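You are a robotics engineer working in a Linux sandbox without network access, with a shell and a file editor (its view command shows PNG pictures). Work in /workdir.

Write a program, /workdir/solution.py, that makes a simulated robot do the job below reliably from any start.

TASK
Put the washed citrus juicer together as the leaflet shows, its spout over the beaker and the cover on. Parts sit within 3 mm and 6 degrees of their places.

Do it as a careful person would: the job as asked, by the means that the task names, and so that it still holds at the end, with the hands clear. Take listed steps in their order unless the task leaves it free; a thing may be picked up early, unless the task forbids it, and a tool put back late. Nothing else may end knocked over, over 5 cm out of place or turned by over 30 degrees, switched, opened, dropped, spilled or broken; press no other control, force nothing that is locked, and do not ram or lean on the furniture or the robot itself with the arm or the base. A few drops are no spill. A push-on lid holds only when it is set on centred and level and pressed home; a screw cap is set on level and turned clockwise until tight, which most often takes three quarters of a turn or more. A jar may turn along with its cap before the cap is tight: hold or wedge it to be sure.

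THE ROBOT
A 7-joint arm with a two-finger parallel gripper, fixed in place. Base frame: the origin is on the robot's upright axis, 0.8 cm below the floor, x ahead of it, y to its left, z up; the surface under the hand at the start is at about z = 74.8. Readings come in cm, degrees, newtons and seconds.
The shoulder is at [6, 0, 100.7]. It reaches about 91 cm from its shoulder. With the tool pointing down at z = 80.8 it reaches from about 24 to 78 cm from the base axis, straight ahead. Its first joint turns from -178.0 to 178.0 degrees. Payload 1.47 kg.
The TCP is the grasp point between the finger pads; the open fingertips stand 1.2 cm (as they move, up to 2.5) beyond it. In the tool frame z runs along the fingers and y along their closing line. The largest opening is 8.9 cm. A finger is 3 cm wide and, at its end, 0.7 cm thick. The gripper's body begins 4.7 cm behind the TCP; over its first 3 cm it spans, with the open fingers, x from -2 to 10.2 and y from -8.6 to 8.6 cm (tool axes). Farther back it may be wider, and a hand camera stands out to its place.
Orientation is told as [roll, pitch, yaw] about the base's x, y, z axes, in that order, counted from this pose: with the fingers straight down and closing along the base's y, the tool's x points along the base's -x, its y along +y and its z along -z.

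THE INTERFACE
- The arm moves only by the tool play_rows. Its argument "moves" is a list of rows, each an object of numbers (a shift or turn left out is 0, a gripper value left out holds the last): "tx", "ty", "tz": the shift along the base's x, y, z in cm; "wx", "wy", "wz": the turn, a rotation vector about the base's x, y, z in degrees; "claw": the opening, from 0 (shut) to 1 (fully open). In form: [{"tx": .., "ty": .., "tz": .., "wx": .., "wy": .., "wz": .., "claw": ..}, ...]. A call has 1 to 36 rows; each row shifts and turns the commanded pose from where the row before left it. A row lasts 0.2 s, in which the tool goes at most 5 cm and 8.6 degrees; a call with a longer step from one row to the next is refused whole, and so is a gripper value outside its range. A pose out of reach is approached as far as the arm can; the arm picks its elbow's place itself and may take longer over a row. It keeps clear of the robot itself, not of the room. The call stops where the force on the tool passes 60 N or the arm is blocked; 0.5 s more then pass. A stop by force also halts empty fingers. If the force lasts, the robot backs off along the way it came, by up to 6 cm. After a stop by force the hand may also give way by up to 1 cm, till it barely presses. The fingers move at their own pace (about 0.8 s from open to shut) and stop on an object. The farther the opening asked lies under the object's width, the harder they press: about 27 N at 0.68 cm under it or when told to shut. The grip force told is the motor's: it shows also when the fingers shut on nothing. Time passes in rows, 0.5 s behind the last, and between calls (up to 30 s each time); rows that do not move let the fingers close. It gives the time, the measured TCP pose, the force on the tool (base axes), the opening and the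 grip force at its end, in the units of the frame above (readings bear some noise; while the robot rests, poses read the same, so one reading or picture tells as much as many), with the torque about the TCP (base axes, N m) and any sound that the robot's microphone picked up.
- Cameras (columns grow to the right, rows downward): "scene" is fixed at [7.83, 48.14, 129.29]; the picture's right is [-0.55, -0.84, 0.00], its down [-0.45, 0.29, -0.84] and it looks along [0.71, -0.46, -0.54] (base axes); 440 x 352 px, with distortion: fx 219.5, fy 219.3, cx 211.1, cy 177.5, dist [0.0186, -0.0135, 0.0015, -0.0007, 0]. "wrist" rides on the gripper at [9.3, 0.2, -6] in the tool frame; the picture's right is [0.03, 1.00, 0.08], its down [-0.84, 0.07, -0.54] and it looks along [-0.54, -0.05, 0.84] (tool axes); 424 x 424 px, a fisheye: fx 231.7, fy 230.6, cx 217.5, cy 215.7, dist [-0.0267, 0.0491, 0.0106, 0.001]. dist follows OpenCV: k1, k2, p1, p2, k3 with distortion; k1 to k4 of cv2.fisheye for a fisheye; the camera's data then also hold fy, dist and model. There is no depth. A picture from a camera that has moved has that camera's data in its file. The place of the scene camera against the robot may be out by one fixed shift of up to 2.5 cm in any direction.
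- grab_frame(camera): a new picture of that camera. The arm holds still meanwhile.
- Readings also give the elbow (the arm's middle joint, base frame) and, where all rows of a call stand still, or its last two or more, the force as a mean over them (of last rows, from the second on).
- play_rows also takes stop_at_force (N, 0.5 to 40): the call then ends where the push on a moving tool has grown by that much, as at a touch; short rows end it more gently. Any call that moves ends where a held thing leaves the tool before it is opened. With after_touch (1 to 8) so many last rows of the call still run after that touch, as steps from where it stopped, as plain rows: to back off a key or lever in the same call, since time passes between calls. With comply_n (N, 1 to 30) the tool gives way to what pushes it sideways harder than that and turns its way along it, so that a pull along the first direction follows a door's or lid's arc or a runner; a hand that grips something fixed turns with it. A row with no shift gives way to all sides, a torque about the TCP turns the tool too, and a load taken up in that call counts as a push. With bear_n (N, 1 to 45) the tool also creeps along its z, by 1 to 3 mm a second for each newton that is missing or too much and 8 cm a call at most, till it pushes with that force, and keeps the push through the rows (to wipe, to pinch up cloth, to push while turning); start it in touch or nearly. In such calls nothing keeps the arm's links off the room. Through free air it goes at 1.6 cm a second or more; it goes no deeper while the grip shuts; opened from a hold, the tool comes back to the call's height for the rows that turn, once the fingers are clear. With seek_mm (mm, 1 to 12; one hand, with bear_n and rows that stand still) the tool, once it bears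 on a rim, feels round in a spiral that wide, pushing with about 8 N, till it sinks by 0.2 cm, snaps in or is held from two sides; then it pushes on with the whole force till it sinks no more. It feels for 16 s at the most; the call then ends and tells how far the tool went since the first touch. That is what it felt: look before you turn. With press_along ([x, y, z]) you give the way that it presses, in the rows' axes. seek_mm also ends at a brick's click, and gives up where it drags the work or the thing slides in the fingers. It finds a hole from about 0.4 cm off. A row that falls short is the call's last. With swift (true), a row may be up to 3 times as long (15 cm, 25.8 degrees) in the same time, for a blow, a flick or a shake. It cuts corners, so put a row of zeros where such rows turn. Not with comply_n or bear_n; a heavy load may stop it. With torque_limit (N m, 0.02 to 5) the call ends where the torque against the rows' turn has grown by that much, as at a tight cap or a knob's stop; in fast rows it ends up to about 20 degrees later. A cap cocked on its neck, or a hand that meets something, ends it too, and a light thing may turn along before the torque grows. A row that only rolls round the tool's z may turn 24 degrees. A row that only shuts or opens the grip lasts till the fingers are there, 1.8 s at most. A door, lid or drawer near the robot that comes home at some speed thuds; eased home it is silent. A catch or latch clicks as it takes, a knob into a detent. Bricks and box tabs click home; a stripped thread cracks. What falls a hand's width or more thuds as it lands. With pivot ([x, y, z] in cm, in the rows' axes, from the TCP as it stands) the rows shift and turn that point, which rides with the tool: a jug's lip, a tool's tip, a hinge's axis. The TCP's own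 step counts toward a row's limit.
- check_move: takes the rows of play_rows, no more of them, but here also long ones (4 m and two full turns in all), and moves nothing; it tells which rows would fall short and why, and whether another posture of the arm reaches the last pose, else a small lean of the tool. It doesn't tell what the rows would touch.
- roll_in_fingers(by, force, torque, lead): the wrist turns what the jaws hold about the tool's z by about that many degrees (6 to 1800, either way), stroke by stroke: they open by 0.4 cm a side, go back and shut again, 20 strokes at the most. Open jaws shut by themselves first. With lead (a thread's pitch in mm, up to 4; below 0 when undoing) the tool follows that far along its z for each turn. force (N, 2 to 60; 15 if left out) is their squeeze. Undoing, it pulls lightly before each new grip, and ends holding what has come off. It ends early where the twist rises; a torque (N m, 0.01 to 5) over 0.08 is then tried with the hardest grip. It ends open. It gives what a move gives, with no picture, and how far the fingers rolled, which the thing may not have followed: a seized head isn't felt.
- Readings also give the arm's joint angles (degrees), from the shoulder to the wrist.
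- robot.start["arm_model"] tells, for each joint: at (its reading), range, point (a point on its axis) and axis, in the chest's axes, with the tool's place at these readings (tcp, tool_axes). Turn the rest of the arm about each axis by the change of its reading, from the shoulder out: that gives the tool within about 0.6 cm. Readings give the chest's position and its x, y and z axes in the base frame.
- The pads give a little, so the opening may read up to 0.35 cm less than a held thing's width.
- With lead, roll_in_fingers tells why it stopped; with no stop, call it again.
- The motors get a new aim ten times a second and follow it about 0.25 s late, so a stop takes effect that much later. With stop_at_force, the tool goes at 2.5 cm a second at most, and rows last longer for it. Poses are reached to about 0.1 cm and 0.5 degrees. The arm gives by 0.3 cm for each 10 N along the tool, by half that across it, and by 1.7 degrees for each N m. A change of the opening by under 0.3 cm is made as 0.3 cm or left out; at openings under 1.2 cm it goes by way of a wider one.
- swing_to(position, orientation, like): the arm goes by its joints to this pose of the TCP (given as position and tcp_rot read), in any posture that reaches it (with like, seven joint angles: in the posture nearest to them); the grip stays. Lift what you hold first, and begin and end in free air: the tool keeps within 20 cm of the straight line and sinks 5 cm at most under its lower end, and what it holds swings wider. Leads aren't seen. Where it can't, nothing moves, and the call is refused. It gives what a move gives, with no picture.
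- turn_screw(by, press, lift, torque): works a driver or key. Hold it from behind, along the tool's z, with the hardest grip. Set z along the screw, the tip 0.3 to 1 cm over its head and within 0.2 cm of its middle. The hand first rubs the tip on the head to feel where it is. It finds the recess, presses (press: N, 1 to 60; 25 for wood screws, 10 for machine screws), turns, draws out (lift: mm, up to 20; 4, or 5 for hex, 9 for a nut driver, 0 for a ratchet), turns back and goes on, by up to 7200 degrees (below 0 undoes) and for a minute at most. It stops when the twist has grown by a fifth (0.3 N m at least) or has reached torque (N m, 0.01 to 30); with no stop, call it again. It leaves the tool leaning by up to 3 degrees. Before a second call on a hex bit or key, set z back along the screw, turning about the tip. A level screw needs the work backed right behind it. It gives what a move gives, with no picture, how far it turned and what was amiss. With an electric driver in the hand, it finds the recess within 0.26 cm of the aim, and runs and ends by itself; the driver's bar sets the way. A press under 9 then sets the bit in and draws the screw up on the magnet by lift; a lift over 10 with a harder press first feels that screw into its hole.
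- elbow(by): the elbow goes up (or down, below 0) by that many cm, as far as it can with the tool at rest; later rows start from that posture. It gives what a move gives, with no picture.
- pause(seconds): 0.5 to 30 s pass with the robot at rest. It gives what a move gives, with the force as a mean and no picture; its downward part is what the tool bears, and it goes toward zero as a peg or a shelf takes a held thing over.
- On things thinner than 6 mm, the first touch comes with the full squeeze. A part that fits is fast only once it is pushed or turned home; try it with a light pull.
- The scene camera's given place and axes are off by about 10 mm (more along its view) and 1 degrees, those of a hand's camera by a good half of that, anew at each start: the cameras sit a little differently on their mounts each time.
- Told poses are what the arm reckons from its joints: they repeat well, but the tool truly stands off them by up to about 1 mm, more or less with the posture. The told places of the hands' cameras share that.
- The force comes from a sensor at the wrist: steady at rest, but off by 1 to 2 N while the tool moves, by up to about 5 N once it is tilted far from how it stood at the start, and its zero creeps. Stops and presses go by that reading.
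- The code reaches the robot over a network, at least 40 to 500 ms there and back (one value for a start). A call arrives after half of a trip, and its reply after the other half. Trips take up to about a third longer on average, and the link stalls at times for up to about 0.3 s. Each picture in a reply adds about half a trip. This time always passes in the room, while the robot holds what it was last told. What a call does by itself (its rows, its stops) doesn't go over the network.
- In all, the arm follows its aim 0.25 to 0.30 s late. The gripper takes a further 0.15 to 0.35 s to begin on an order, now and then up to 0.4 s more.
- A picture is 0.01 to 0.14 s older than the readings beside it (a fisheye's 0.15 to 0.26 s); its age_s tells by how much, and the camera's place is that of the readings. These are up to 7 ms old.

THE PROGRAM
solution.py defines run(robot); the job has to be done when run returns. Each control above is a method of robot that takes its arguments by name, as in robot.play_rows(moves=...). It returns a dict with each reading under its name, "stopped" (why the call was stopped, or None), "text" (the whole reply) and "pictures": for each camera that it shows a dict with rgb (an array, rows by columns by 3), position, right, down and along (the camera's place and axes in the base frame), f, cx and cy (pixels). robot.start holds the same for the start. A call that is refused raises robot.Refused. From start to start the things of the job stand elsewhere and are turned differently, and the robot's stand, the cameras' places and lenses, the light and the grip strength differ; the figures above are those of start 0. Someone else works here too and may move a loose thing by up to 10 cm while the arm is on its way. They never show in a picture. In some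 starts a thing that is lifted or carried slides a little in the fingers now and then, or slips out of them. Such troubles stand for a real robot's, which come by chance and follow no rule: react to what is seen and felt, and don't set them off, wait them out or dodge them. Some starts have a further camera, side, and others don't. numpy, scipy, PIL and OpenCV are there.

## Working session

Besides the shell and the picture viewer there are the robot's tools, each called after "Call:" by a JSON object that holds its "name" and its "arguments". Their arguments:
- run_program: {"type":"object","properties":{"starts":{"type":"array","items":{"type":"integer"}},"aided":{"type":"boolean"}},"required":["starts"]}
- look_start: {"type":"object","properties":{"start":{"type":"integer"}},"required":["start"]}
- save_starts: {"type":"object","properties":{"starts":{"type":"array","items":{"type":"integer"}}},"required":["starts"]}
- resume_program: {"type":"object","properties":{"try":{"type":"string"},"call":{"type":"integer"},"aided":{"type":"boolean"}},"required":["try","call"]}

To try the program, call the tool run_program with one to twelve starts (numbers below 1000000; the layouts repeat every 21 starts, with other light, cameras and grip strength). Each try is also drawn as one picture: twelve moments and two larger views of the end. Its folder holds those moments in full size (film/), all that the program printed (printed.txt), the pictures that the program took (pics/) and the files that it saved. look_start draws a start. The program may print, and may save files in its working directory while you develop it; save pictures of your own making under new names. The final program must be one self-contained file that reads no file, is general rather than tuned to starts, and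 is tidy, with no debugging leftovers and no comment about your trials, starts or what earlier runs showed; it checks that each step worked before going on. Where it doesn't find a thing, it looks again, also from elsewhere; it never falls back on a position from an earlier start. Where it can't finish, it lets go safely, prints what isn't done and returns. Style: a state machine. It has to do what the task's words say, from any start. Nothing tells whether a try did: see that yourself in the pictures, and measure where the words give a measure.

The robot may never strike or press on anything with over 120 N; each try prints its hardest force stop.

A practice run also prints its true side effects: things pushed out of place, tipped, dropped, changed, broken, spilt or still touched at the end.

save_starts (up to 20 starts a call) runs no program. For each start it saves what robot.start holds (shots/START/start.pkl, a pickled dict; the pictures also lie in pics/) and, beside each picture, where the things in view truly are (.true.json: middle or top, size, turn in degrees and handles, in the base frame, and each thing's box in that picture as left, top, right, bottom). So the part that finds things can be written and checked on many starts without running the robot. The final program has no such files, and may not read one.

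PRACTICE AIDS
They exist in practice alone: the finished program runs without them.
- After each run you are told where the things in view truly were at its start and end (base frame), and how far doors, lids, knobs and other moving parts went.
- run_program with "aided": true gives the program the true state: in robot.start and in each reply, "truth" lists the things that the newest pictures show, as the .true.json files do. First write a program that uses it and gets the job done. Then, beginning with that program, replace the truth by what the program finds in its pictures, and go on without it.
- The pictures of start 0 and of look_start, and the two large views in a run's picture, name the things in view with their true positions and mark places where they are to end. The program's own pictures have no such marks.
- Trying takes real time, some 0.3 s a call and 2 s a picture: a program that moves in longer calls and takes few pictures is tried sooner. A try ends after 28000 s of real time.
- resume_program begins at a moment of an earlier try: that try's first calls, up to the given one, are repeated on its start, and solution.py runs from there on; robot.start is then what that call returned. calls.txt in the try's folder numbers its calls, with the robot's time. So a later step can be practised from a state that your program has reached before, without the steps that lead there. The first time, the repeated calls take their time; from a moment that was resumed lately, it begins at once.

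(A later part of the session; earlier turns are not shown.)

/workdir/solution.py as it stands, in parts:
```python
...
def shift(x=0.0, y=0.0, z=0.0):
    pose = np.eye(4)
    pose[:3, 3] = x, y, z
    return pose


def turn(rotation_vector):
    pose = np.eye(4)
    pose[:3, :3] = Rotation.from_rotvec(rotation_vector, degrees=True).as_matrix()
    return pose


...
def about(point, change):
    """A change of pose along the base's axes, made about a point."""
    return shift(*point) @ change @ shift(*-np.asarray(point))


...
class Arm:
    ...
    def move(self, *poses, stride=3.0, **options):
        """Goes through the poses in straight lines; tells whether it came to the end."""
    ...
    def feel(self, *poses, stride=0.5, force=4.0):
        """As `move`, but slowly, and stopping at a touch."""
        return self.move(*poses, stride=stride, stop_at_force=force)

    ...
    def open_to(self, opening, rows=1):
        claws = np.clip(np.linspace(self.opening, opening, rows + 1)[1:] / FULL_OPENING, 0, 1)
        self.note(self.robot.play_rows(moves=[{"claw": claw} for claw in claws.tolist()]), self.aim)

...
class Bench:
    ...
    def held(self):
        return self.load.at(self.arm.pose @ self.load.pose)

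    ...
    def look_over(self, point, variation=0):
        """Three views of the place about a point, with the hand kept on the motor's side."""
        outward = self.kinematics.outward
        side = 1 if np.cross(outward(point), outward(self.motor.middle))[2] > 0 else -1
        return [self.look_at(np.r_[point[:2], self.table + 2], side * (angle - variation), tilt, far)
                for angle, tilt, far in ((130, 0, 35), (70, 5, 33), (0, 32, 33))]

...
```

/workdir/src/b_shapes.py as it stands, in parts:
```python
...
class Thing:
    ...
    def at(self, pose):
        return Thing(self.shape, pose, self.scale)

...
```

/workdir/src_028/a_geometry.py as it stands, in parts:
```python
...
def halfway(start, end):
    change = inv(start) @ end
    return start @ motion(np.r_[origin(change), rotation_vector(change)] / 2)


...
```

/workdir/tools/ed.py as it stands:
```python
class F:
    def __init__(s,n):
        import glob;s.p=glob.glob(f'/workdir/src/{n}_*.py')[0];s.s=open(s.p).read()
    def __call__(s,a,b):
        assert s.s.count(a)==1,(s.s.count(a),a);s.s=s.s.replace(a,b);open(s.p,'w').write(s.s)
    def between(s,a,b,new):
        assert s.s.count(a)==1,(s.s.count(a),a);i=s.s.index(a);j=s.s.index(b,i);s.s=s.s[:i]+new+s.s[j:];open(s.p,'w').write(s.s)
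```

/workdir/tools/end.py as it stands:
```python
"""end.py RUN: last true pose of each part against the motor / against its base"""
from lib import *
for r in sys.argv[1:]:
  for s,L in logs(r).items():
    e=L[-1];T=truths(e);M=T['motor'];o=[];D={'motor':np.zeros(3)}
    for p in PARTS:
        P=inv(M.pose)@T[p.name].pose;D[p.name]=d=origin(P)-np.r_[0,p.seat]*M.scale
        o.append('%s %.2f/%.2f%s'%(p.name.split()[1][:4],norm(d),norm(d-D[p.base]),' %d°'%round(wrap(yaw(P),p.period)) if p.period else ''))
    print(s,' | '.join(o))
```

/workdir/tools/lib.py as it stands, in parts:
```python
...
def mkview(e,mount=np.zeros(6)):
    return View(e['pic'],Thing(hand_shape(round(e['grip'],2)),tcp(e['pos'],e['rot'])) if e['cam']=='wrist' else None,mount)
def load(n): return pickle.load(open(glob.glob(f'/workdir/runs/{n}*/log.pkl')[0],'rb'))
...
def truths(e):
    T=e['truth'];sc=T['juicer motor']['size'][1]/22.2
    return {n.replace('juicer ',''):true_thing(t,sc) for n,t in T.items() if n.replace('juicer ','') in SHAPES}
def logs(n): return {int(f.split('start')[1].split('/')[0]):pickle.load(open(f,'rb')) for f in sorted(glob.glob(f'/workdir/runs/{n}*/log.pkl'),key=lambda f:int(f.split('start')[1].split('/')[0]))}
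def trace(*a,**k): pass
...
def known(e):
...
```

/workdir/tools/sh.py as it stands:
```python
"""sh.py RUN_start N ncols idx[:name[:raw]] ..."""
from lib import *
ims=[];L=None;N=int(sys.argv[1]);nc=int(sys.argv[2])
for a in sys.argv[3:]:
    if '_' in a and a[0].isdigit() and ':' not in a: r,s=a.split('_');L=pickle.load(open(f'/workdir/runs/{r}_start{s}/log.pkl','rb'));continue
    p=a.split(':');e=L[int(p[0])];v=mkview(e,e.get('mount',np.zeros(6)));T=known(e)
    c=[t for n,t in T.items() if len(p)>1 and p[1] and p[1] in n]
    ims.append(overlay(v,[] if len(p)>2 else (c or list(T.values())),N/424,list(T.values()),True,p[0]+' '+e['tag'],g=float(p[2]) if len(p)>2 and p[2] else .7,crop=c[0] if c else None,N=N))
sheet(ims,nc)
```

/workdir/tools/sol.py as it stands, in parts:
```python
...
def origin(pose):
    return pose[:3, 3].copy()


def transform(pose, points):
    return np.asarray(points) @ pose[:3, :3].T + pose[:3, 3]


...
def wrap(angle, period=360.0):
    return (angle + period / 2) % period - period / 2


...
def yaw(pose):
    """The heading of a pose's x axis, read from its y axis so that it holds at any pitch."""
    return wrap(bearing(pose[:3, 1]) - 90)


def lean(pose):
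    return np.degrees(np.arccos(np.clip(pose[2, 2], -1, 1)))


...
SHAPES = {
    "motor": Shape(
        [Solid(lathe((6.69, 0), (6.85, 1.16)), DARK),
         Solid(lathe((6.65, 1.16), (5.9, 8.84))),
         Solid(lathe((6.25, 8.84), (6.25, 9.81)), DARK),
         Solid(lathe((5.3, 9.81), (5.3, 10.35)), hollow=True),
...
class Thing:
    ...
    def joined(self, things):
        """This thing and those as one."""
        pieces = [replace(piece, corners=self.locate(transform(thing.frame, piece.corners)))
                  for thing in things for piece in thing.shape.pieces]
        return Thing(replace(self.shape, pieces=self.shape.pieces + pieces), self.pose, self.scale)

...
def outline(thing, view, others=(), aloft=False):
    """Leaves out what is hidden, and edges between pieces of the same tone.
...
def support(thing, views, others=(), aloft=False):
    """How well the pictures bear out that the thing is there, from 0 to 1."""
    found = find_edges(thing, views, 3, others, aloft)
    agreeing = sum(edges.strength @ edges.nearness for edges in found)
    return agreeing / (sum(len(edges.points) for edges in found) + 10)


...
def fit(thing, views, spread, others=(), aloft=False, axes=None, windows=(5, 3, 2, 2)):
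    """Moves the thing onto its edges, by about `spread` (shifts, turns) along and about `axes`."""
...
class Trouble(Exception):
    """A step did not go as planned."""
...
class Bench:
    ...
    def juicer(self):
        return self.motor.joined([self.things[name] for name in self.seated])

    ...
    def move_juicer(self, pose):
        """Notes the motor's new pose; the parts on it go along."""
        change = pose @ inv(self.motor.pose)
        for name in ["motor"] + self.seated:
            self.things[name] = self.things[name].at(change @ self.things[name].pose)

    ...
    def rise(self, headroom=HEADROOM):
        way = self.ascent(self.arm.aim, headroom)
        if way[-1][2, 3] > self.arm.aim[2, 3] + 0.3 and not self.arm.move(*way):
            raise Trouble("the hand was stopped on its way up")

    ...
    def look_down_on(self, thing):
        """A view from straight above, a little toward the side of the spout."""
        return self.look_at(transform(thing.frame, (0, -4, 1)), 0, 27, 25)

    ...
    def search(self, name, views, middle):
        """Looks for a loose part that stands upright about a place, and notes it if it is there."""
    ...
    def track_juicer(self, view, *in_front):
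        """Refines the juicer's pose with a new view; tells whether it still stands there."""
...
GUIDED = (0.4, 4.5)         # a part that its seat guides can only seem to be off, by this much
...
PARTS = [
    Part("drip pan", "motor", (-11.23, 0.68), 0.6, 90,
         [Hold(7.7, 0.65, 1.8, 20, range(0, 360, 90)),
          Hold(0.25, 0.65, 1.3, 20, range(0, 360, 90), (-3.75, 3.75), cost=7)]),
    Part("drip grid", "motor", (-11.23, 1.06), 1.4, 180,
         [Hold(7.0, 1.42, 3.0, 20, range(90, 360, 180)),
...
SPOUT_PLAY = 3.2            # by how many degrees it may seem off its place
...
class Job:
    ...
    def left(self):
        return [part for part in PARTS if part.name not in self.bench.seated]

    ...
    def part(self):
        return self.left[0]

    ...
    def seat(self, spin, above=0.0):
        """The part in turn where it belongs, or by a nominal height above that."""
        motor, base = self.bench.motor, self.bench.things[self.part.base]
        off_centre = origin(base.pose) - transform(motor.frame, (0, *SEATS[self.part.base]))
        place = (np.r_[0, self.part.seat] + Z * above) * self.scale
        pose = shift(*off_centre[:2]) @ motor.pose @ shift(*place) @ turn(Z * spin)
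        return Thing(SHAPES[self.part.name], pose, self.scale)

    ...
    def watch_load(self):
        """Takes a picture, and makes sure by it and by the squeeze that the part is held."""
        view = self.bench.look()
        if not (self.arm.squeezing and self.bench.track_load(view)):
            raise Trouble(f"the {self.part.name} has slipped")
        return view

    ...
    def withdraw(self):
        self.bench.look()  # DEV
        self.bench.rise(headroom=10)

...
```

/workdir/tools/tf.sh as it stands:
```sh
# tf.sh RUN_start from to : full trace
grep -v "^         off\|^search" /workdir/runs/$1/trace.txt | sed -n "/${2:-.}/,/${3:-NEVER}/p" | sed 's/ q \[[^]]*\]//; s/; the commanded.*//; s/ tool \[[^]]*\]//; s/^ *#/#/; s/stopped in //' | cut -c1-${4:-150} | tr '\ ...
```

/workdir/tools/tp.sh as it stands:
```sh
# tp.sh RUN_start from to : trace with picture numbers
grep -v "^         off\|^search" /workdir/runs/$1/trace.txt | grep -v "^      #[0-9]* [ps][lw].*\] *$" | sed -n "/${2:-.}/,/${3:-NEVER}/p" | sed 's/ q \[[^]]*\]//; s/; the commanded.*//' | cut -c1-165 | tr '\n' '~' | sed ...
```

```bash
cd /workdir/tools && sh tf.sh 035_start130 "STATE carry drip pan" "TROUBLE" 150 | head -42 | sed 's/ T \[[^]]*\]//'
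```

```text
STATE carry drip pan
#39 play_ t84 [51.72, 29.69, 90.14] [0.0, 0.3, 128.7] F [-0.4, 0.2, -0.5] w 7.68 21.4  
[14] load [0.79 0.83 0.81] [-0.01 -0.01 -0.01] | err [-0.06  0.16 -0.19] yaw -0.7 tilt 0/0
#42 swing t90 [51.01, 11.34, 90.17] [-0.1, 0.2, -52.7] F [-0.3, 0.1, -0.4] w 7.68 21.9  
[15] load [0.72 0.73 0.74] [-0.02  0.01  0.  ] | err [ 0.07  0.1  -0.14] yaw -0.1 tilt 0/0
#45 play_ t98 [51.01, 11.35, 78.21] [-0.1, 0.2, -52.7] F [-0.3, 0.3, -0.2] w 7.68 21.3  
STATE fit_in drip pan
[16] load [0.69 0.7  0.49] [-0.03  0.01  0.  ] | err [-0.05  0.1  -0.08] yaw -0.1 tilt 0/0
#48 play_ t101 [50.99, 11.35, 77.51] [-0.1, 0.2, -52.7] F [-0.3, 0.1, -0.3] w 7.68 21.0  
#49 play_ t103 [51.06, 11.38, 77.12] [0.2, 0.2, -52.6] F [-0.4, 0.0, 0.1] w 7.68 21.4 row 6: TOUCH
[17] load [0.33 0.46 0.5 ] [ 0.38 -0.49  0.32] | err [ 0.37 -0.35  0.13] yaw 0.5 tilt 10/0
gap drip pan 1.24 [0. 0. 0.] False | err [ 0.37 -0.35  0.13] yaw 0.5 tilt 10/0 | TRUE rel [ -0.12 -11.13   1.31] yaw 0.0
#52 play_ t122 [50.48, 11.42, 76.6] [0.0, 0.0, -52.4] F [-0.6, -2.8, 4.6] w 7.68 21.4  {'the tool went since the first touch': 
#53 play_ t123 [50.49, 11.45, 76.62] [-0.3, 0.1, -52.3] F [0.3, -1.8, 1.6] w 7.68 21.6 row 3: TOUCH
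[18] load [0.62 0.61 0.45] [-0.01  0.02  0.  ] | err [ 0.39 -0.39  0.16] yaw -0.2 tilt 10/0
gap drip pan 0.77 [0. 0. 0.] True | err [ 0.39 -0.39  0.16] yaw -0.2 tilt 10/0 | TRUE rel [  0.   -11.31   0.8 ] yaw 0.0
#56 play_ t126 [50.55, 12.13, 77.17] [0.1, -9.1, -53.2] F [-0.6, -1.5, 3.5] w 7.68 21.0  
#57 play_ t127 [50.55, 12.13, 77.17] [0.1, -9.2, -53.3] F [0.1, -0.4, 0.4] w 7.68 21.7 row 1: TOUCH
[19] load [0.7  0.67 0.56] [ 0.02 -0.07  0.  ] | err [ 0.47 -0.5   0.89] yaw -0.0 tilt 1/9
gap drip pan 1.09 [0.   0.25 0.  ] False | err [ 0.47 -0.5   0.89] yaw -0.0 tilt 1/9 | TRUE rel [ -0.16 -11.35   0.7 ] yaw 0.0
#60 play_ t146 [50.5, 11.95, 77.16] [0.0, -9.4, -53.4] F [-0.6, 0.4, 2.9] w 7.68 21.4  {'the tool went since the first touch': [
#61 play_ t147 [50.5, 11.99, 77.15] [0.0, -9.4, -53.4] F [-0.3, 0.1, 0.7] w 7.68 21.7 row 3: TOUCH
[20] load [0.61 0.66 0.66] [ 0.11 -0.06 -0.11] | err [ 0.48 -0.51  0.77] yaw -0.5 tilt 0/9
gap drip pan 0.96 [0.   0.25 0.  ] True | err [ 0.48 -0.51  0.77] yaw -0.5 tilt 0/9 | TRUE rel [ -0.01 -10.83   0.7 ] yaw 0.0
#64 play_ t150 [50.4, 12.39, 77.2] [0.2, -10.0, -52.9] F [-1.1, -0.2, 1.5] w 7.68 21.4  
#65 play_ t152 [50.39, 12.39, 77.21] [0.2, -10.1, -53.0] F [-0.4, 0.1, 1.0] w 7.68 21.3 row 3: TOUCH
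[21] load [0.72 0.72 0.51] [ 0.03 -0.03  0.  ] | err [ 0.59 -0.55  0.83] yaw -0.0 tilt 0/10
gap drip pan 1.02 [-0.22 -0.13  0.  ] False | err [ 0.59 -0.55  0.83] yaw -0.0 tilt 0/10 | TRUE rel [  0.03 -11.27   0.7 ] yaw 1.0
#68 play_ t171 [50.51, 12.27, 77.07] [0.2, -9.5, -52.8] F [-0.2, 0.6, 2.5] w 7.68 21.6  {'the tool went since the first touch': 
#69 play_ t172 [50.54, 12.28, 77.09] [0.2, -9.6, -52.8] F [-0.3, 0.2, 1.2] w 7.68 21.4 row 3: TOUCH
[22] load [0.69 0.68 0.68] [ 0.04 -0.08  0.  ] | err [ 0.59 -0.61  0.7 ] yaw 0.2 tilt 0/8
gap drip pan 0.89 [-0.22 -0.13  0.  ] True | err [ 0.59 -0.61  0.7 ] yaw 0.2 tilt 0/8 | TRUE rel [ -0.03 -10.69   0.7 ] yaw 0.0
#72 play_ t175 [49.98, 12.34, 77.13] [0.2, -10.1, -52.8] F [1.3, 1.2, -0.1] w 7.68 21.8  
#73 play_ t176 [49.97, 12.36, 77.13] [0.1, -10.1, -52.8] F [-0.2, 0.6, 0.6] w 7.68 21.4 row 3: TOUCH
[23] load [0.68 0.68 0.69] [ 0.02 -0.02  0.  ] | err [ 0.65 -0.69  0.75] yaw 0.1 tilt 0/9
gap drip pan 0.95 [ 0.22 -0.13  0.  ] False | err [ 0.65 -0.69  0.75] yaw 0.1 tilt 0/9 | TRUE rel [  0.05 -11.09   0.7 ] yaw -1.0
#76 play_ t196 [50.01, 12.35, 77.06] [0.2, -10.0, -53.0] F [-0.8, 0.7, 3.6] w 7.68 21.9  {'the tool went since the first touch': [
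#77 play_ t197 [50.07, 12.31, 77.04] [0.1, -10.0, -53.1] F [-0.4, 0.3, 0.8] w 7.68 21.4 row 3: TOUCH
[24] load [0.54 0.7  0.65] [-0.06  0.07 -0.06] | err [ 0.59 -0.65  0.61] yaw -0.0 tilt 0/8
gap drip pan 0.81 [ 0.22 -0.13  0.  ] True | err [ 0.59 -0.65  0.61] yaw -0.0 tilt 0/8 | TRUE rel [ -0.01 -10.83   0.7 ] yaw 0.0
TROUBLE fit_in the drip pan does not go home
STATE carry drip pan
```

```bash
cd /workdir/tools && export OMP_NUM_THREADS=1 && sed -i 's/np.r_\[0,p.seat\]/np.r_[0,max(p.seat[0],-11.13),p.seat[1]]/' ev.py end.py && python - <<'E'
from lib import *
import re
D={}
for r in ('030','033','034','035'):
  for s,L in logs(r).items():
    if s in (139,145):continue
    e=L[-4 if r=='034' else -1];T=truths(e);M=T['motor']
    for p in PARTS:
        D.setdefault(p.name,[]).append((origin(inv(M.pose)@T[p.name].pose)-np.r_[0,max(p.seat[0],-11.13),p.seat[1]]*M.scale)[:2])
for n,d in D.items():
    d=np.array(d);print(n,d.mean(0),d.min(0),d.max(0),np.sort(norm(d,axis=1))[-6:])
for n in ('pan','grid'):
  o=[]
  for d in sorted(glob.glob('/workdir/runs/035_*')):
    l=[l for l in open(d+'/trace.txt') if l.startswith('gap drip '+n)][0]
    v=np.array(re.search(r'TRUE rel \[(.*)\]',l)[1].split(),float);o.append('%.2f,%.2f%s'%(v[0],v[1]+11.13,'' if float(l.split()[3])>.3 else ' IN'))
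  print(n,' | '.join(o))
E
for s in 137 138; do sh tp.sh 035_start$s "STATE carry dust" "TROUBLE inspect" | grep "juicer\|STATE" | sed 's/ tool \[[^]]*\]//' | tr '\n' ' '; echo; done
```

```text
drip pan [ 0.01 -0.02] [-0.17 -0.17] [0.15 0.15] [0.17 0.17 0.17 0.19 0.19 0.19]
drip grid [ 0.01 -0.01] [-0.21 -0.21] [0.16 0.24] [0.19 0.22 0.23 0.24 0.25 0.28]
juice beaker [-0.   -0.03] [-0.25 -0.24] [0.17 0.24] [0.23 0.24 0.24 0.24 0.28 0.29]
drive shaft [-0.01  0.03] [-0.12 -0.06] [0.12 0.15] [0.11 0.13 0.14 0.14 0.15 0.16]
juice bowl [-0.02  0.01] [-0.19 -0.21] [0.2  0.25] [0.19 0.19 0.2  0.22 0.22 0.25]
pulp strainer [-0.01 -0.  ] [-0.24 -0.23] [0.21 0.25] [0.18 0.2  0.22 0.23 0.25 0.25]
small reamer [-0.01  0.02] [-0.12 -0.06] [0.14 0.15] [0.13 0.13 0.14 0.15 0.16 0.18]
large reamer [-0.    0.04] [-0.19 -0.07] [0.2  0.15] [0.16 0.17 0.18 0.18 0.19 0.2 ]
dust cover [-0.03  0.02] [-0.25 -0.23] [0.2  0.23] [0.22 0.23 0.23 0.24 0.25 0.26]
pan -0.04,0.04 IN | -0.12,0.00 | -0.23,0.00 | -0.02,-0.03 IN | 0.16,0.07 | -0.15,0.03 IN | -0.02,-0.12 | 0.04,0.12 | 0.11,-0.04 | -0.15,0.06 | -0.10,-0.03 IN | -0.11,-0.09 IN
grid -0.02,0.14 | 0.06,-0.10 | -0.15,-0.05 | -0.00,0.07 | -0.06,0.11 | -0.12,-0.07 IN | -0.11,-0.13 | 0.14,0.10 IN | 0.05,0.02 | 0.06,0.00 IN | -0.10,-0.13 IN | -0.11,0.04
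STATE carry dust cover STATE fit_in dust cover STATE square_up dust cover STATE let_go dust cover STATE inspect dust cover [91] juicer 0.79 [-0.27  0.19  0.  ] | err [-0.22  0.26  0.09] yaw 1.8 tilt 0/0 STATE carry dust cover STATE fit_in dust cover STATE square_up dust cover STATE let_go dust cover STATE inspect dust cover STATE carry dust cover STATE fit_in dust cover STATE square_up dust cover STATE let_go dust cover STATE inspect dust cover STATE check_spout  [117] juicer 0.58 [ 0.16 -0.08  0.  ] | err [-0.07  0.18  0.09] yaw 1.0 tilt 0/0 STATE withdraw  
STATE carry dust cover STATE fit_in dust cover juicer 0.85 [-0.16  0.08  0.  ] | err [-0.27  0.05  0.06] yaw 0.9 tilt 0/0 STATE square_up dust cover STATE let_go dust cover STATE inspect dust cover [85] juicer 0.81 [-0.25  0.07  0.  ] | err [-0.43  0.07  0.06] yaw 1.7 tilt 0/0 STATE carry dust cover STATE fit_in dust cover juicer 0.85 [0.1  0.01 0.  ] | err [-0.33  0.08  0.06] yaw 1.2 tilt 0/0 STATE square_up dust cover STATE let_go dust cover STATE inspect dust cover [100] juicer 0.78 [-0.17  0.05  0.  ] | err [-0.55  0.13  0.06] yaw 2.3 tilt 0/0 STATE carry dust cover STATE fit_in dust cover juicer 0.81 [ 0.06 -0.03  0.  ] | err [-0.41  0.07  0.06] yaw 1.6 tilt 0/0 STATE square_up dust cover STATE let_go dust cover STATE inspect dust cover [113] juicer 0.82 [-0.04  0.04  0.  ] | err [-0.48  0.13  0.06] yaw 2.0 tilt 0/0 STATE check_spout  [115] juicer 0.61 [ 0.21 -0.02  0.  ] | err [-0.26  0.08  0.06] yaw 0.7 tilt 0/0 STATE withdraw  
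```

```bash
cd /workdir/tools && export OMP_NUM_THREADS=1 && cat > js.py <<'E'
from lib import *
D={}
for r in sys.argv[1:]:
  for s,L in logs(r).items():
    for i,e in enumerate(L):
        for k,n,p in e.get('est',[]):
            if k!='juicer':continue
            T=truths(e);v=mkview(e,e['mount']);K={n:Thing(SHAPES[n],*a) for n,a in e['things'].items()};M=K['motor']
            J=M.joined([K[n] for n in e['seated']]);left=[q for q in PARTS if q.name not in e['seated']];part=left[0] if left else PARTS[-1]
            oth=[t for n,t in K.items() if n!='motor' and n not in e['seated']]+([T[part.name]] if left else [])
            pt=np.r_[0,part.seat]*M.scale;tr=transform(T['motor'].pose,pt)
            D.setdefault((part.name,e['tag'].split()[1]),[]).append((len(outline(J,v,oth).points),norm((transform(M.pose,pt)-tr)[:2]),norm((transform(p,pt)-tr)[:2]),abs(wrap(yaw(M.pose)-yaw(T['motor'].pose))),abs(wrap(yaw(p)-yaw(T['motor'].pose)))))
for k,d in D.items():
    d=np.array(d);print(k,len(d),'pts %d-%d'%(d[:,0].min(),d[:,0].max()),'rms before/seen, yaw',np.sqrt((d[:,1:]**2).mean(0)),'max',d[:,2].max().round(2))
E
python js.py 033 034 035
```

```text
('drip pan', 'draw_motor') 3 pts 271-279 rms before/seen, yaw [0.06 0.04 0.1  0.17] max 0.06
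('drip pan', 'inspect') 30 pts 142-185 rms before/seen, yaw [0.19 0.09 0.69 0.39] max 0.17
('drip grid', 'carry') 30 pts 162-251 rms before/seen, yaw [0.09 0.09 0.38 0.36] max 0.19
('drip grid', 'fit_in') 22 pts 109-235 rms before/seen, yaw [0.08 0.09 0.34 0.31] max 0.15
('drip grid', 'inspect') 30 pts 169-255 rms before/seen, yaw [0.09 0.09 0.34 0.34] max 0.17
('juice beaker', 'carry') 29 pts 400-571 rms before/seen, yaw [0.08 0.1  0.33 0.33] max 0.2
('juice beaker', 'fit_in') 29 pts 276-487 rms before/seen, yaw [0.09 0.09 0.32 0.3 ] max 0.18
('juice beaker', 'inspect') 29 pts 348-475 rms before/seen, yaw [0.09 0.1  0.31 0.34] max 0.18
('drive shaft', 'carry') 29 pts 163-674 rms before/seen, yaw [0.08 0.09 0.32 0.37] max 0.22
('drive shaft', 'fit_in') 29 pts 159-708 rms before/seen, yaw [0.08 0.09 0.34 0.41] max 0.2
('drive shaft', 'inspect') 29 pts 250-676 rms before/seen, yaw [0.09 0.09 0.37 0.36] max 0.19
('juice bowl', 'carry') 30 pts 262-544 rms before/seen, yaw [0.09 0.1  0.37 0.36] max 0.19
('juice bowl', 'fit_in') 30 pts 383-696 rms before/seen, yaw [0.09 0.09 0.36 0.34] max 0.21
('juice bowl', 'inspect') 30 pts 310-545 rms before/seen, yaw [0.09 0.1  0.35 0.34] max 0.22
('pulp strainer', 'carry') 28 pts 173-692 rms before/seen, yaw [0.09 0.12 0.33 0.46] max 0.24
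('pulp strainer', 'fit_in') 28 pts 197-766 rms before/seen, yaw [0.1  0.11 0.35 0.45] max 0.22
('pulp strainer', 'inspect') 28 pts 317-856 rms before/seen, yaw [0.1  0.14 0.4  0.94] max 0.24
('small reamer', 'carry') 28 pts 327-818 rms before/seen, yaw [0.12 0.13 0.89 0.8 ] max 0.26
('small reamer', 'fit_in') 28 pts 347-859 rms before/seen, yaw [0.12 0.13 0.8  0.8 ] max 0.26
('small reamer', 'inspect') 28 pts 397-843 rms before/seen, yaw [0.12 0.13 0.8  0.52] max 0.26
('large reamer', 'carry') 28 pts 333-861 rms before/seen, yaw [0.13 0.13 0.52 0.94] max 0.26
('large reamer', 'fit_in') 28 pts 317-902 rms before/seen, yaw [0.13 0.14 0.93 0.93] max 0.27
('large reamer', 'inspect') 28 pts 355-827 rms before/seen, yaw [0.13 0.13 0.93 0.43] max 0.26
('dust cover', 'carry') 14 pts 154-460 rms before/seen, yaw [0.12 0.13 0.39 0.46] max 0.23
('dust cover', 'fit_in') 20 pts 117-497 rms before/seen, yaw [0.18 0.19 0.65 0.71] max 0.42
('dust cover', 'inspect') 22 pts 136-472 rms before/seen, yaw [0.17 0.24 0.62 0.96] max 0.57
('drip pan', 'carry') 12 pts 100-147 rms before/seen, yaw [0.23 0.09 0.29 0.31] max 0.15
('drip pan', 'fit_in') 7 pts 102-113 rms before/seen, yaw [0.13 0.16 0.4  0.39] max 0.27
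('dust cover', 'align_spout') 16 pts 703-871 rms before/seen, yaw [0.16 0.13 0.51 0.57] max 0.22
('dust cover', 'check_spout') 10 pts 710-769 rms before/seen, yaw [0.24 0.17 0.98 0.65] max 0.27
```

```bash
cd /workdir/tools && export OMP_NUM_THREADS=1 && cat > ln.py <<'E'
from lib import *
D={}
for r in sys.argv[1:]:
  for s,L in logs(r).items():
    for i,e in enumerate(L):
        w=e['tag'].split(' ',2)
        if len(w)<3 or w[1]!='inspect' or L[i-1]['tag'].split()[1]=='inspect':continue
        n=w[2];E=L[i:i+1+(n in('juice bowl','dust cover'))];V=[mkview(x,x['mount']) for x in E];K=known(E[-1])
        if n not in K:continue
        oth=[t for m,t in K.items() if m!=n];t=fit(K[n],V,[.3,.3,0,3,3,0],oth,True,windows=(4,3,2,2))
        D.setdefault(n,[]).append((round(lean(t.pose),1),E[-1]['truth'][n]['tilt'],r,s))
for n,d in D.items():print(n,len(d),[(float(a),b) for a,b,_,_ in sorted(d)[-5:]],[x for x in d if x[1]>=2])
E
python ln.py 028 029 030 033 034 035
```

```text
drip pan 48 [(6.6, 0), (6.7, 0), (6.7, 0), (7.1, 0), (7.1, 0)] []
drip grid 48 [(0.9, 0), (1.0, 0), (1.2, 0), (1.3, 0), (1.3, 0)] []
juice beaker 47 [(0.8, 0), (0.9, 0), (0.9, 0), (1.2, 0), (1.3, 0)] []
drive shaft 47 [(2.0, 0), (2.1, 0), (2.1, 0), (2.4, 0), (2.6, 0)] []
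juice bowl 49 [(0.9, 0), (1.1, 0), (1.2, 0), (1.2, 0), (1.2, 0)] []
pulp strainer 46 [(1.6, 0), (1.7, 0), (1.8, 0), (2.0, 0), (2.1, 0)] []
small reamer 46 [(1.0, 0), (1.0, 0), (1.1, 0), (1.2, 0), (1.9, 0)] []
large reamer 47 [(0.8, 0), (0.9, 0), (0.9, 1), (1.0, 1), (1.7, 0)] []
dust cover 50 [(0.8, 0), (0.8, 0), (0.9, 0), (0.9, 0), (1.1, 0)] []
```

```bash
cd /workdir/tools && export OMP_NUM_THREADS=1 && python sh.py 400 4 035_139 50 61 62::0.8 035_145 39::0.8; sh tf.sh 035_start139 "carry the juice bowl has" "STATE find_part" 150 | head -14;  grep -B3 "withdraw the hand" ../runs/035_start139/trace.txt | cut -c1-220
```

```text
TROUBLE carry the juice bowl has slipped
STATE recover juice bowl
[63] load [0.08 0.17 0.13] [-0.32  0.1   0.35] | err [0.21 0.66 5.33] yaw 3.3 tilt 0/12
STATE put_back juice bowl
#231 swing t495 [49.79, -13.45, 99.8] [-0.2, 0.2, 162.8] F [-0.3, 0.2, -1.3] T [-0.13, -0.02, 0.01] w 0.68 27.7  
#232 play_ t499 [49.79, -13.57, 93.94] [0.3, 0.0, 162.8] F [-1.7, -1.8, -1.2] T [-0.3, 0.11, 0.06] w 0.65 27.6 row 15: TOUCH
#233 play_ t500 [49.87, -13.5, 93.94] [-0.1, 0.3, 162.8] F [-0.4, 0.0, 0.3] T [-0.03, -0.05, 0.01] w 1.58 0.6  
#234 play_ t501 [49.85, -13.44, 99.39] [-0.1, 0.3, 162.8] F [-0.2, 0.0, 0.3] T [0.0, -0.04, 0.01] w 1.58 0.1  
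#235 play_ t503 [49.83, -13.44, 99.35] [-0.1, 0.2, 162.8] F [-0.4, 0.3, 0.3] T [-0.05, -0.06, 0.01] w 8.89 0.1  
STATE find_part juice bowl
         off [-0.    0.03  0.01] [-0.03 -0.13  0.15]
      #409 pic 120
      #410 play_ t734 [27.74, -29.97, 98.75] [-0.1, 32.1, 126.0] F [0.0, 0.6, 0.3] T [-0.05, 0.01, -0.02] w 8.89 0.1 q [-54, -43, 0, 162, 0, 28, 0]  {'out of reach, approached as far as the arm can': "row 1 (row 1: the a
TROUBLE withdraw the hand was stopped on its way up
```

View /workdir/v/a.png

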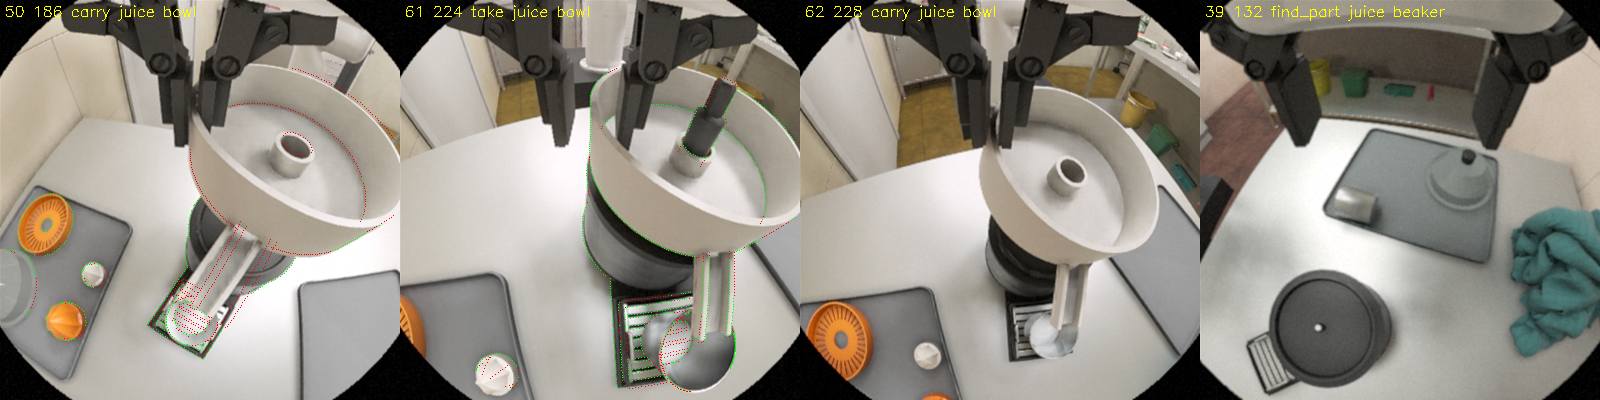

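```bash
cd /workdir/tools && export OMP_NUM_THREADS=1 && python - <<'E'
from ed import F
f=F('f')
f("GUIDED = (0.4, 4.5)         # a part that its seat guides can only seem to be off, by this much",
  "GUIDED = (0.4, 4.5, 4.0)    # a part that its seat guides can only seem to be off, by this much")
f("    play: tuple = GUIDED    # by what shift and turn it may seem off its place","    play: tuple = GUIDED    # by what shift, turn and lean it may seem off its place")
f("""range(0, 360, 90), (-3.75, 3.75), cost=7)]),""","""range(0, 360, 90), (-3.75, 3.75), cost=7)],
         play=(0.4, 4.5, 12)),""")
f("play=(0.18, 4.5)),","play=(0.18, 4.5, 4)),")
f("play=(0.4, 3.0)),","play=(0.4, 180, 3)),")
f("gap=0.48, play=(0.2, 4.5)),","gap=0.48, play=(0.45, 4.5, 2.2)),")
f.between("        bench.track_juicer(self.watch_load(), bench.held)\n        home","        home","        self.watch_juicer(self.watch_load(), bench.held)\n")
f("        if not bench.track_juicer(self.watch_load(), bench.held):","        if not self.watch_juicer(self.watch_load(), bench.held):")
f("""                self.watch_load()
                trace("gap\"""","""                if part.name != "drip pan":         # this low, it cannot be told from its seat
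                    self.watch_load()
                trace("gap\"""")
f("""        raise Trouble(f"the {part.name} does not go home")""","""        bench.rise()
        raise Trouble(f"the {part.name} does not go home")""")
f("""    # States: finding things
""","""    def watch_juicer(self, view, in_front):
        \"\"\"Tells whether the juicer is still there; the cover hides too much to refine its pose.\"\"\"
        return self.bench.track_juicer(view, in_front, follow=self.part.name != "dust cover")

    # States: finding things
""")
f.between("        bench.track_juicer(views[0], self.seat(self.spin))","            if side:",'''        self.watch_juicer(views[0], self.seat(self.spin))
        seat, others = self.seat(self.spin), bench.others()
        bench.things[part.name] = seat
        if part.name in ("juice bowl", "dust cover"):
            views.append(bench.look_down_on(seat))
        play = np.multiply(part.play, 1 + 0.07 * min(self.troubles, 4))
        for side in (70, -70, None):
            seen, leaning = (fit(seat, views, spread, others, aloft=True, windows=(3, 2, 2, 2))
                             for spread in ([0.3, 0.3, 0, 0, 0, 3], [0.3, 0.3, 0, 3, 3, 0]))
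            off = inv(seat.pose) @ seen.pose
            there = support(seen, views, others, aloft=True) > seen.shape.check
            trace("placed", part.name, len(views), round(support(seen, views, others, True), 2), origin(off)[:2], round(yaw(off), 1), round(lean(leaning.pose), 1), thing=(part.name, seen), rel=part)  # DEV
            if there and np.all([norm(origin(off)), abs(yaw(off)), lean(leaning.pose)] < play):
                bench.things[part.name] = seat.at(halfway(seat.pose, seen.pose))
                bench.seated.append(part.name)
                self.troubles, self.bumps, self.last_seen, self.spout_angle = 0, [], None, np.inf
                return self.check_spout if part.name in ("juice bowl", "dust cover") else self.find_part
''')
f("""        return self.withdraw if abs(self.spout_angle) < SPOUT_PLAY or self.troubles > 3 else self.turn_spout
""","""        if abs(self.spout_angle) >= SPOUT_PLAY and self.troubles < 4:
            return self.turn_spout
        self.troubles = 0
        return self.find_part if self.left else self.withdraw
""")
f('''"""The bowl turns easily, so the later parts may have taken its spout off the beaker."""''','''"""Looks at the spout from the front; the bowl turns easily, so this is repeated at the end."""''')
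f("""    and at last check_spout > (turn_spout) > withdraw.
""","""    after the bowl and the cover also check_spout > (turn_spout), and at last withdraw.
""")
f("    # States: the end","    # States: the spout, and the end")
f=F('e')
f("    def track_juicer(self, view, *in_front):","    def track_juicer(self, view, *in_front, follow=True):")
f("""        pushed = norm(seen.corners - juicer.corners, axis=1).max() > 0.4
        self.move_juicer(seen.pose if pushed else halfway(juicer.pose, seen.pose))
""","""        if follow:
            pushed = norm(seen.corners - juicer.corners, axis=1).max() > 0.4
            self.move_juicer(seen.pose if pushed else halfway(juicer.pose, seen.pose))
""")
E
sed -n '92,167p;188,212p;256,300p' ../src/b_shapes.py; grep -n "^def " ../src/a_geometry.py | tr '\n' ' '; grep -A4 "^def tool_axes\|^def lean\|^def yaw" ../src/a_geometry.py
```

```text
            hidden &= (self.faces[entries.argmax(axis=1), 2] < 0.99) | (leave < 0.99)
        return hit, hidden


@dataclass
class Shape:
    pieces: list
    period: int = 0         # the turn after which it looks the same; 0 for a round thing
    rings: tuple = ()       # for the wide search: a tone, then (height, inner, outer radius)s
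    proof: float = 0.58     # the support from which it counts as found in a search
    check: float = 0.45     # the support from which it counts as being where it is expected

    @cached_property
    def solids(self):
        return [piece for piece in self.pieces if isinstance(piece, Solid)]

    @cached_property
    def corners(self):
        return np.vstack([solid.corners for solid in self.solids])

    @cached_property
    def height(self):
        return self.corners[:, 2].max()

    @cached_property
    def radius(self):
        return norm(self.corners[:, :2], axis=1).max()

    @cached_property
    def girth(self):
        """Half its width, without tongue or spout."""
        return self.corners[:, 0].max()


def reamer(profile, ribs, tone):
    """A dome with this profile along its ribs, on a round skirt."""
    dome = transform(turn(Z * 90), lathe(*profile, sides=ribs))
    return ([Solid(lathe((profile[0][0], 0), profile[0], sides=32), tone), Solid(dome, tone)]
            + [Line(dome[rib::ribs], EITHER, sight=26) for rib in range(ribs)])


SHAFT_FLATS = 0.95          # the width of the shaft's hexagonal tip
SHAFT_PLAY = 24             # how far the shaft turns on the motor's stub, from stop to stop

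SHAPES = {
    "motor": Shape(
        [Solid(lathe((6.69, 0), (6.85, 1.16)), DARK),
         Solid(lathe((6.65, 1.16), (5.9, 8.84))),
         Solid(lathe((6.25, 8.84), (6.25, 9.81)), DARK),
         Solid(lathe((5.3, 9.81), (5.3, 10.35)), hollow=True),
         Solid(lathe((0.45, 9.81), (0.45, 11.2), sides=6)),
         Solid(box((-4.29, 4.29), (-15.36, -7.08), (0, 1.18)), DARK, hollow=True),
         Solid(box((-4.29, 4.29), (-7.08, -5), (0, 0.61)), DARK)],
        360, (DARK, (8.8, 5.0, 7.2), (9.8, 5.0, 7.2)), 0.6, 0.42),
    "drip pan": Shape(
        [Solid(np.vstack([rounded(3.75, 3.75, 0.3, 0), rounded(3.85, 3.85, 0.51, 1.6)]),
               DARK, hollow=True),
         Patch(box((-3.39, 3.39), (-3.39, 3.39), (0.44,)), LIGHT)],
        90, (DARK, (0, 3.3, 5.8), (1, 4, 5.2), (1.5, 3.3, 5.8)), 0.68, 0.4),
    "drip grid": Shape(
        [Solid(box((-3.49, 3.49), (-3.3, 3.3), (0, 0.95))),
         Patch(box((-3.47, 3.47), (-3.27, 3.27), (1.0,)), EITHER)]
        + [Solid(box((3.22 * s, 3.49 * s), (-1.1, 1.1), (0.95, 2.63))) for s in (-1, 1)]
        + [Patch(box((-3.2, 3.2), (y - 0.15, y + 0.15), (1.0,)), DARK)
           for y in np.linspace(-2.43, 2.43, 6)],
        180, (STRIPED, (1, 2.6, 5.6), (1, 1.3, 6.9)), 0.78, 0.8),
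    "juice beaker": Shape(
        [Solid(lathe((2.3, 0), (2.56, 5.77)), EITHER, hollow=True),
         Patch(lathe((2.55, 5.8)), EITHER),
         Patch(lathe((2.51, 5.8)), DARK, sight=16),
         Patch(lathe((2.2, 0.2)), EITHER)],
        0, (EITHER, (5.8, 2.55, 3.5)), 0.55, 0.48),
    "drive shaft": Shape(
        [Solid(lathe((0.83, 0), (0.83, 4.71), sides=24), DARK),
         Solid(lathe((0.5, 4.71), (0.5, 6.54), (0.43, 6.7), sides=12), DARK)],
        0, (DARK, *[(z, 0.3, 1.5) for z in (0.3, 1.7, 3.1, 4.5)], (6.5, 0, 1.2)), 0.6, 0.42),
    "dust cover": Shape(
        [Solid(lathe((1.12, 6.27), (1.21, 7.8), sides=24), DARK),
         Solid(lathe((6.12, 0.94), (5.96, 3.25), (3.47, 6.25)), EITHER),
         Solid(lathe((6.07, 0), (6.65, 0.9)), EITHER),
         Patch(lathe((3.47, 6.26)), LIGHT, sight=26)],
        0, (DARK, (6.5, 0.6, 1.8), (7.9, 0.6, 1.8)), 0.46, 0.32),
}

TRAY_FLOOR, TRAY_RIM = 0.37, 1.45       # heights above the table
FULL_OPENING = 8.9


def tray_shape(half_x, half_y):
    return Shape([Solid(np.vstack([rounded(half_x - 0.5, half_y - 0.5, 1.7, 0),
                                   rounded(half_x - 0.2, half_y - 0.2, 2, TRAY_RIM)]), DARK)])


def rim_shape(half_x, half_y, width=0.8):
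    """The four walls of a tray."""
    heights, walls = (0, TRAY_RIM), []
    for s in (-1, 1):
        walls += [Solid(box((s * half_x, s * (half_x - width)), (-half_y, half_y), heights)),
                  Solid(box((-half_x, half_x), (s * half_y, s * (half_y - width)), heights))]
    return Shape(walls)

    @property
    def frame(self):
        """From the shape's nominal measures to the base frame."""
        return self.pose @ np.diag([self.scale] * 3 + [1.0])

    @property
    def corners(self):
        return transform(self.frame, self.shape.corners)

    @property
    def foot(self):
        return self.corners[:, 2].min()

    @property
    def top(self):
        return self.corners[:, 2].max()

    @property
    def middle(self):
        return transform(self.frame, Z * self.shape.height / 2)

    @property
    def size(self):
        """The radius of a ball about the middle that holds the thing."""
        return self.scale * np.hypot(self.shape.radius, self.shape.height / 2)

    def at(self, pose):
        return Thing(self.shape, pose, self.scale)

    def joined(self, things):
        """This thing and those as one."""
        pieces = [replace(piece, corners=self.locate(transform(thing.frame, piece.corners)))
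                  for thing in things for piece in thing.shape.pieces]
        return Thing(replace(self.shape, pieces=self.shape.pieces + pieces), self.pose, self.scale)

    def locate(self, points):
        """From the base frame to the shape's nominal measures."""
        return transform(inv(self.frame), points)

    def distance(self, points):
        """How far the nearest of the points is from the thing, up to 3 cm."""
        near = self.locate(points[norm(points - self.middle, axis=1) < self.size + 3])
        return min(solid.distance(near).min(initial=3.0) for solid in self.shape.solids)


29:def shift(x=0.0, y=0.0, z=0.0): 35:def turn(rotation_vector): 41:def motion(six): 46:def rotation_vector(pose): 50:def origin(pose): 54:def transform(pose, points): 58:def about(point, change): 63:def halfway(start, end): 68:def wrap(angle, period=360.0): 72:def bearing(vector): 76:def direction(angle): 80:def unit(vectors): 84:def yaw(pose): 89:def lean(pose): 93:def tool_axes(heading, tilt=0.0): 98:def span(reach, step): def yaw(pose):
    """The heading of a pose's x axis, read from its y axis so that it holds at any pitch."""
    return wrap(bearing(pose[:3, 1]) - 90)


def lean(pose):
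    return np.degrees(np.arccos(np.clip(pose[2, 2], -1, 1)))


def tool_axes(heading, tilt=0.0):
    """Fingers down, the camera's side toward `heading` and raised by `tilt`."""
    return turn(Z * (heading + 180)) @ turn(Y * (tilt + 180))
```

```bash
cd /workdir && cp -r src src_035 && for f in $(grep -l "left the tool" runs/*/trace.txt); do echo $f; grep -B3 -A5 "left the tool" $f | grep -v "^         off" | grep "STATE carry\|left the\|^load\|^width" | cut -c1-140; done; python - <<'E'
import pickle
L=pickle.load(open('/workdir/runs/035_start145/log.pkl','rb'));print(L[-1]['truth']['juice beaker'])
E
sed -n '1,92p' src/b_shapes.py | grep -v "^$" | sed -n '8,80p'
```

```text
runs/014_start1/trace.txt
load 0.12 0.69 [ 0.03 -0.01  0.34] [ 0.   -0.08  0.  ] | err [ 0.02 -0.01  0.5 ] tool [-0.01 -0.01] yaw 0.6 tilt 0/0
      #48 play_ t102 [50.01, -3.93, 77.87] [0.1, 0.3, 13.9] F [0.0, 0.0, 0.0] w 6.83 0.1 q [7, 15, -12, 134, 6, 32, 157] stopped in row 25: 
runs/022_start7/trace.txt
load [0.71 0.72 0.79] [ 0.07 -0.05  0.  ] | err [ 0.3  -0.02  0.04] tool [ 0.3  -0.01] yaw -0.3 tilt 0/0
STATE carry drip pan
      #41 play_ t84 [54.19, 17.52, 91.56] [0.1, 0.1, 174.5] F [0.3, 0.1, -0.6] T [-0.02, 0.04, -0.01] w 6.55 0.1 q [20, 11, 0, 112, 0, 57, 2
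load [0.12 0.23 0.35] [-0.84 -0.04  0.93] | err [-0.59 -0.19 14.84] tool [-0.55  0.27] yaw 1.7 tilt 7/0
runs/030_start19/trace.txt
width pulp strainer 0.21
STATE carry pulp strainer
      #215 play_ t370 [54.43, -34.59, 86.25] [0.1, -0.2, 150.0] F [-0.2, -0.2, -0.4] T [0.03, -0.02, 0.0] w 0.0 23.1 q [-34, 30, -2, 94, 1, 
load [ 0.03  0.02 -0.31] [ 0.07 -0.1   0.  ] | err [-0.46 -0.85  8.69] tool [-0.01  0.98] yaw 0.0 tilt 0/0
runs/030_start29/trace.txt
      #34 play_ t56 [52.81, 43.81, 89.57] [-0.1, 0.1, -144.2] F [0.1, -0.1, 0.1] T [0.02, 0.01, 0.0] w 0.0 19.4 q [42, 37, 1, 76, -1, 66, 8]
width drip pan 0.06
STATE carry drip pan
      #66 play_ t102 [38.44, 48.87, 86.75] [0.3, 9.9, -158.0] F [0.3, -0.3, -0.3] T [0.03, 0.04, 0.02] w 0.0 18.6 q [57, 23, 1, 106, -10, 44
load [0.2  0.15 0.19] [0.12 0.04 0.  ] | err [-0.07  0.39  8.59] tool [ 1.58 -0.36] yaw 0.9 tilt 0/0
runs/032_start29/trace.txt
load [0.17 0.5  0.32] [ 0.13 -0.03 -0.77] | err [-0.03 -0.01  0.21] tool [-0.02 -0.03] yaw -0.6 tilt 0/4
      #276 swing t449 [55.38, 36.42, 98.51] [-0.3, -0.1, -123.9] F [-2.8, 3.3, -0.2] T [-0.29, -0.26, 0.0] w 3.08 11.1 q [36, 29, 0, 75, 0, 
load [0.31 0.76 0.76] [-0.14  0.   -0.35] | err [-0.03 -0.01  0.01] tool [-0.02 -0.02] yaw 1.4 tilt 0/2
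runs/035_start145/trace.txt
width juice beaker -0.01
STATE carry juice beaker
      #122 play_ t213 [63.42, 16.22, 90.04] [0.1, 0.2, -150.1] F [-0.2, -0.3, 0.5] T [0.06, -0.03, 0.0] w 4.72 0.1 q [16, 28, 0, 91, 0, 61, 
load [ 0.08  0.15 -0.12] [0.01 0.01 1.59] | err [ 7.25 -1.28 12.81] tool [5.67 4.74] yaw 0.0 tilt 0/87
{'name': 'juice beaker', 'centre': [56.2, 17.5, 76.9], 'size': [5.6, 5.6, 6.2], 'yaw': -97.0, 'tilt': 87, 'foot_top_z': [73.0, 80.8]}
    """The corners of a body turned from (radius, height) pairs; one of them lies toward y."""
    angle = np.pi / 2 + np.arange(sides) * 2 * np.pi / sides
    return np.vstack([np.c_[r * np.cos(angle), r * np.sin(angle), np.full(sides, z)]
                      for r, z in profile])
def box(xs, ys, zs):
    return np.array(list(product(xs, ys, zs)), float)
def rounded(half_x, half_y, radius, z):
    """The corners of a level rectangle with rounded corners."""
    arcs = transform(turn(Z * 15), lathe((radius / np.cos(np.radians(15)), z), sides=12))
    return arcs + np.sign(arcs) * [half_x - radius, half_y - radius, 0]
def rim_of(flat):
    """The indices of the points that bound a flat set, once round and back to the first."""
    rim = ConvexHull(flat).vertices
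    return np.r_[rim, rim[0]]
@dataclass(eq=False)
class Line:
    """An edge of a thing."""
    corners: np.ndarray
    tone: str = ""          # how it stands out from what lies around it
    sight: float = np.inf   # from how far it can be made out
    def chain(self, flat, ahead):
        """The corners that the outline runs through, given their places in a view."""
        return np.arange(len(flat))
    def silhouette(self, eye, spacing=0.013):
        """Points on the outline, `spacing` radians apart, and the outward normals there."""
        rays = self.corners - eye
        ahead = unit(rays.mean(axis=0))
        if (unit(rays) @ ahead).min() < 0.2 or norm(rays[0]) > self.sight:
            return np.empty((0, 3)), np.empty((0, 3))
        right = unit(np.cross(ahead, [0.3, 0.5, 0.81]))
        flat = np.c_[rays @ right, rays @ np.cross(ahead, right)] / (rays @ ahead)[:, None]
        chain = self.chain(flat, ahead)
        length = norm(np.diff(flat[chain], axis=0), axis=1)
        run = np.r_[0, np.cumsum(length)]
        at = np.arange(spacing / 2, run[-1], spacing)
        side = np.searchsorted(run, at) - 1
        along = np.diff(self.corners[chain], axis=0)[side]
        points = self.corners[chain[side]] + along * ((at - run[side]) / length[side])[:, None]
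        return points, unit(np.cross(along, points - eye))
class Patch(Line):
    """A flat, convex mark that faces upward."""
    def chain(self, flat, ahead):
        return rim_of(flat) if ahead[2] < -0.2 else np.arange(1)
@dataclass(eq=False)
class Solid(Line):
    """A convex piece of a thing; with no tone it only hides.  A hollow one is open on top."""
    hollow: bool = False
    def chain(self, flat, ahead):
        return rim_of(flat)
    @cached_property
    def faces(self):
        return np.unique(ConvexHull(self.corners).equations.round(4), axis=0)
    def distance(self, points):
        return (points @ self.faces[:, :3].T + self.faces[:, 3]).max(axis=1)
    def meets(self, eye, points, margin=0.0):
        """Which of the rays from the eye through the points hit it, and which points it hides."""
        rate = (points - eye) @ self.faces[:, :3].T + 1e-9
        at = (margin - self.faces[:, :3] @ eye - self.faces[:, 3]) / rate
        entries, leave = np.where(rate < 0, at, 0), np.where(rate > 0, at, np.inf).min(axis=1)
        hit = entries.max(axis=1) < leave
        hidden = hit & (entries.max(axis=1) < 0.99)
        if self.hollow:
            hidden &= (self.faces[entries.argmax(axis=1), 2] < 0.99) | (leave < 0.99)
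```

```bash
cd /workdir && cat > tools/exp.py <<'E'

# ---- experiment: lay parts on their side first ----
RealJob=Job
class Job(RealJob):
    todo=['juice beaker','drive shaft','small reamer','large reamer'];GO_ON=False
    @property
    def left(s):
        return [p for p in PARTS if p.name in s.todo[:1]] if s.todo and s.places else RealJob.left.fget(s)
    def draw_motor(s):
        return s.approach if s.todo else RealJob.draw_motor(s)
    def carry(s):
        if not s.todo:return RealJob.carry(s)
        arm,b=s.arm,s.bench;rng=np.random.default_rng(int(abs(arm.pose[0,3])*1000))
        c=b.held.middle;ang=rng.uniform(45,58)
        up=shift(z=9)@arm.aim;t=about(c+Z*9,turn(arm.aim[:3,1]*ang))@up
        arm.move(up,t);arm.feel(shift(z=-5)@t);arm.open_to(8.9);b.load=None;b.rise()
        b.look_over(c,15);trace('dropped',s.todo[0],SPY.truth[s.todo[0]],c)
        s.todo=s.todo[1:]
        return s.find_part if s.todo or s.GO_ON else None
E
cat src/[a-z]_*.py tools/dev.py tools/exp.py > solution.py
```

```text
(no output)
```

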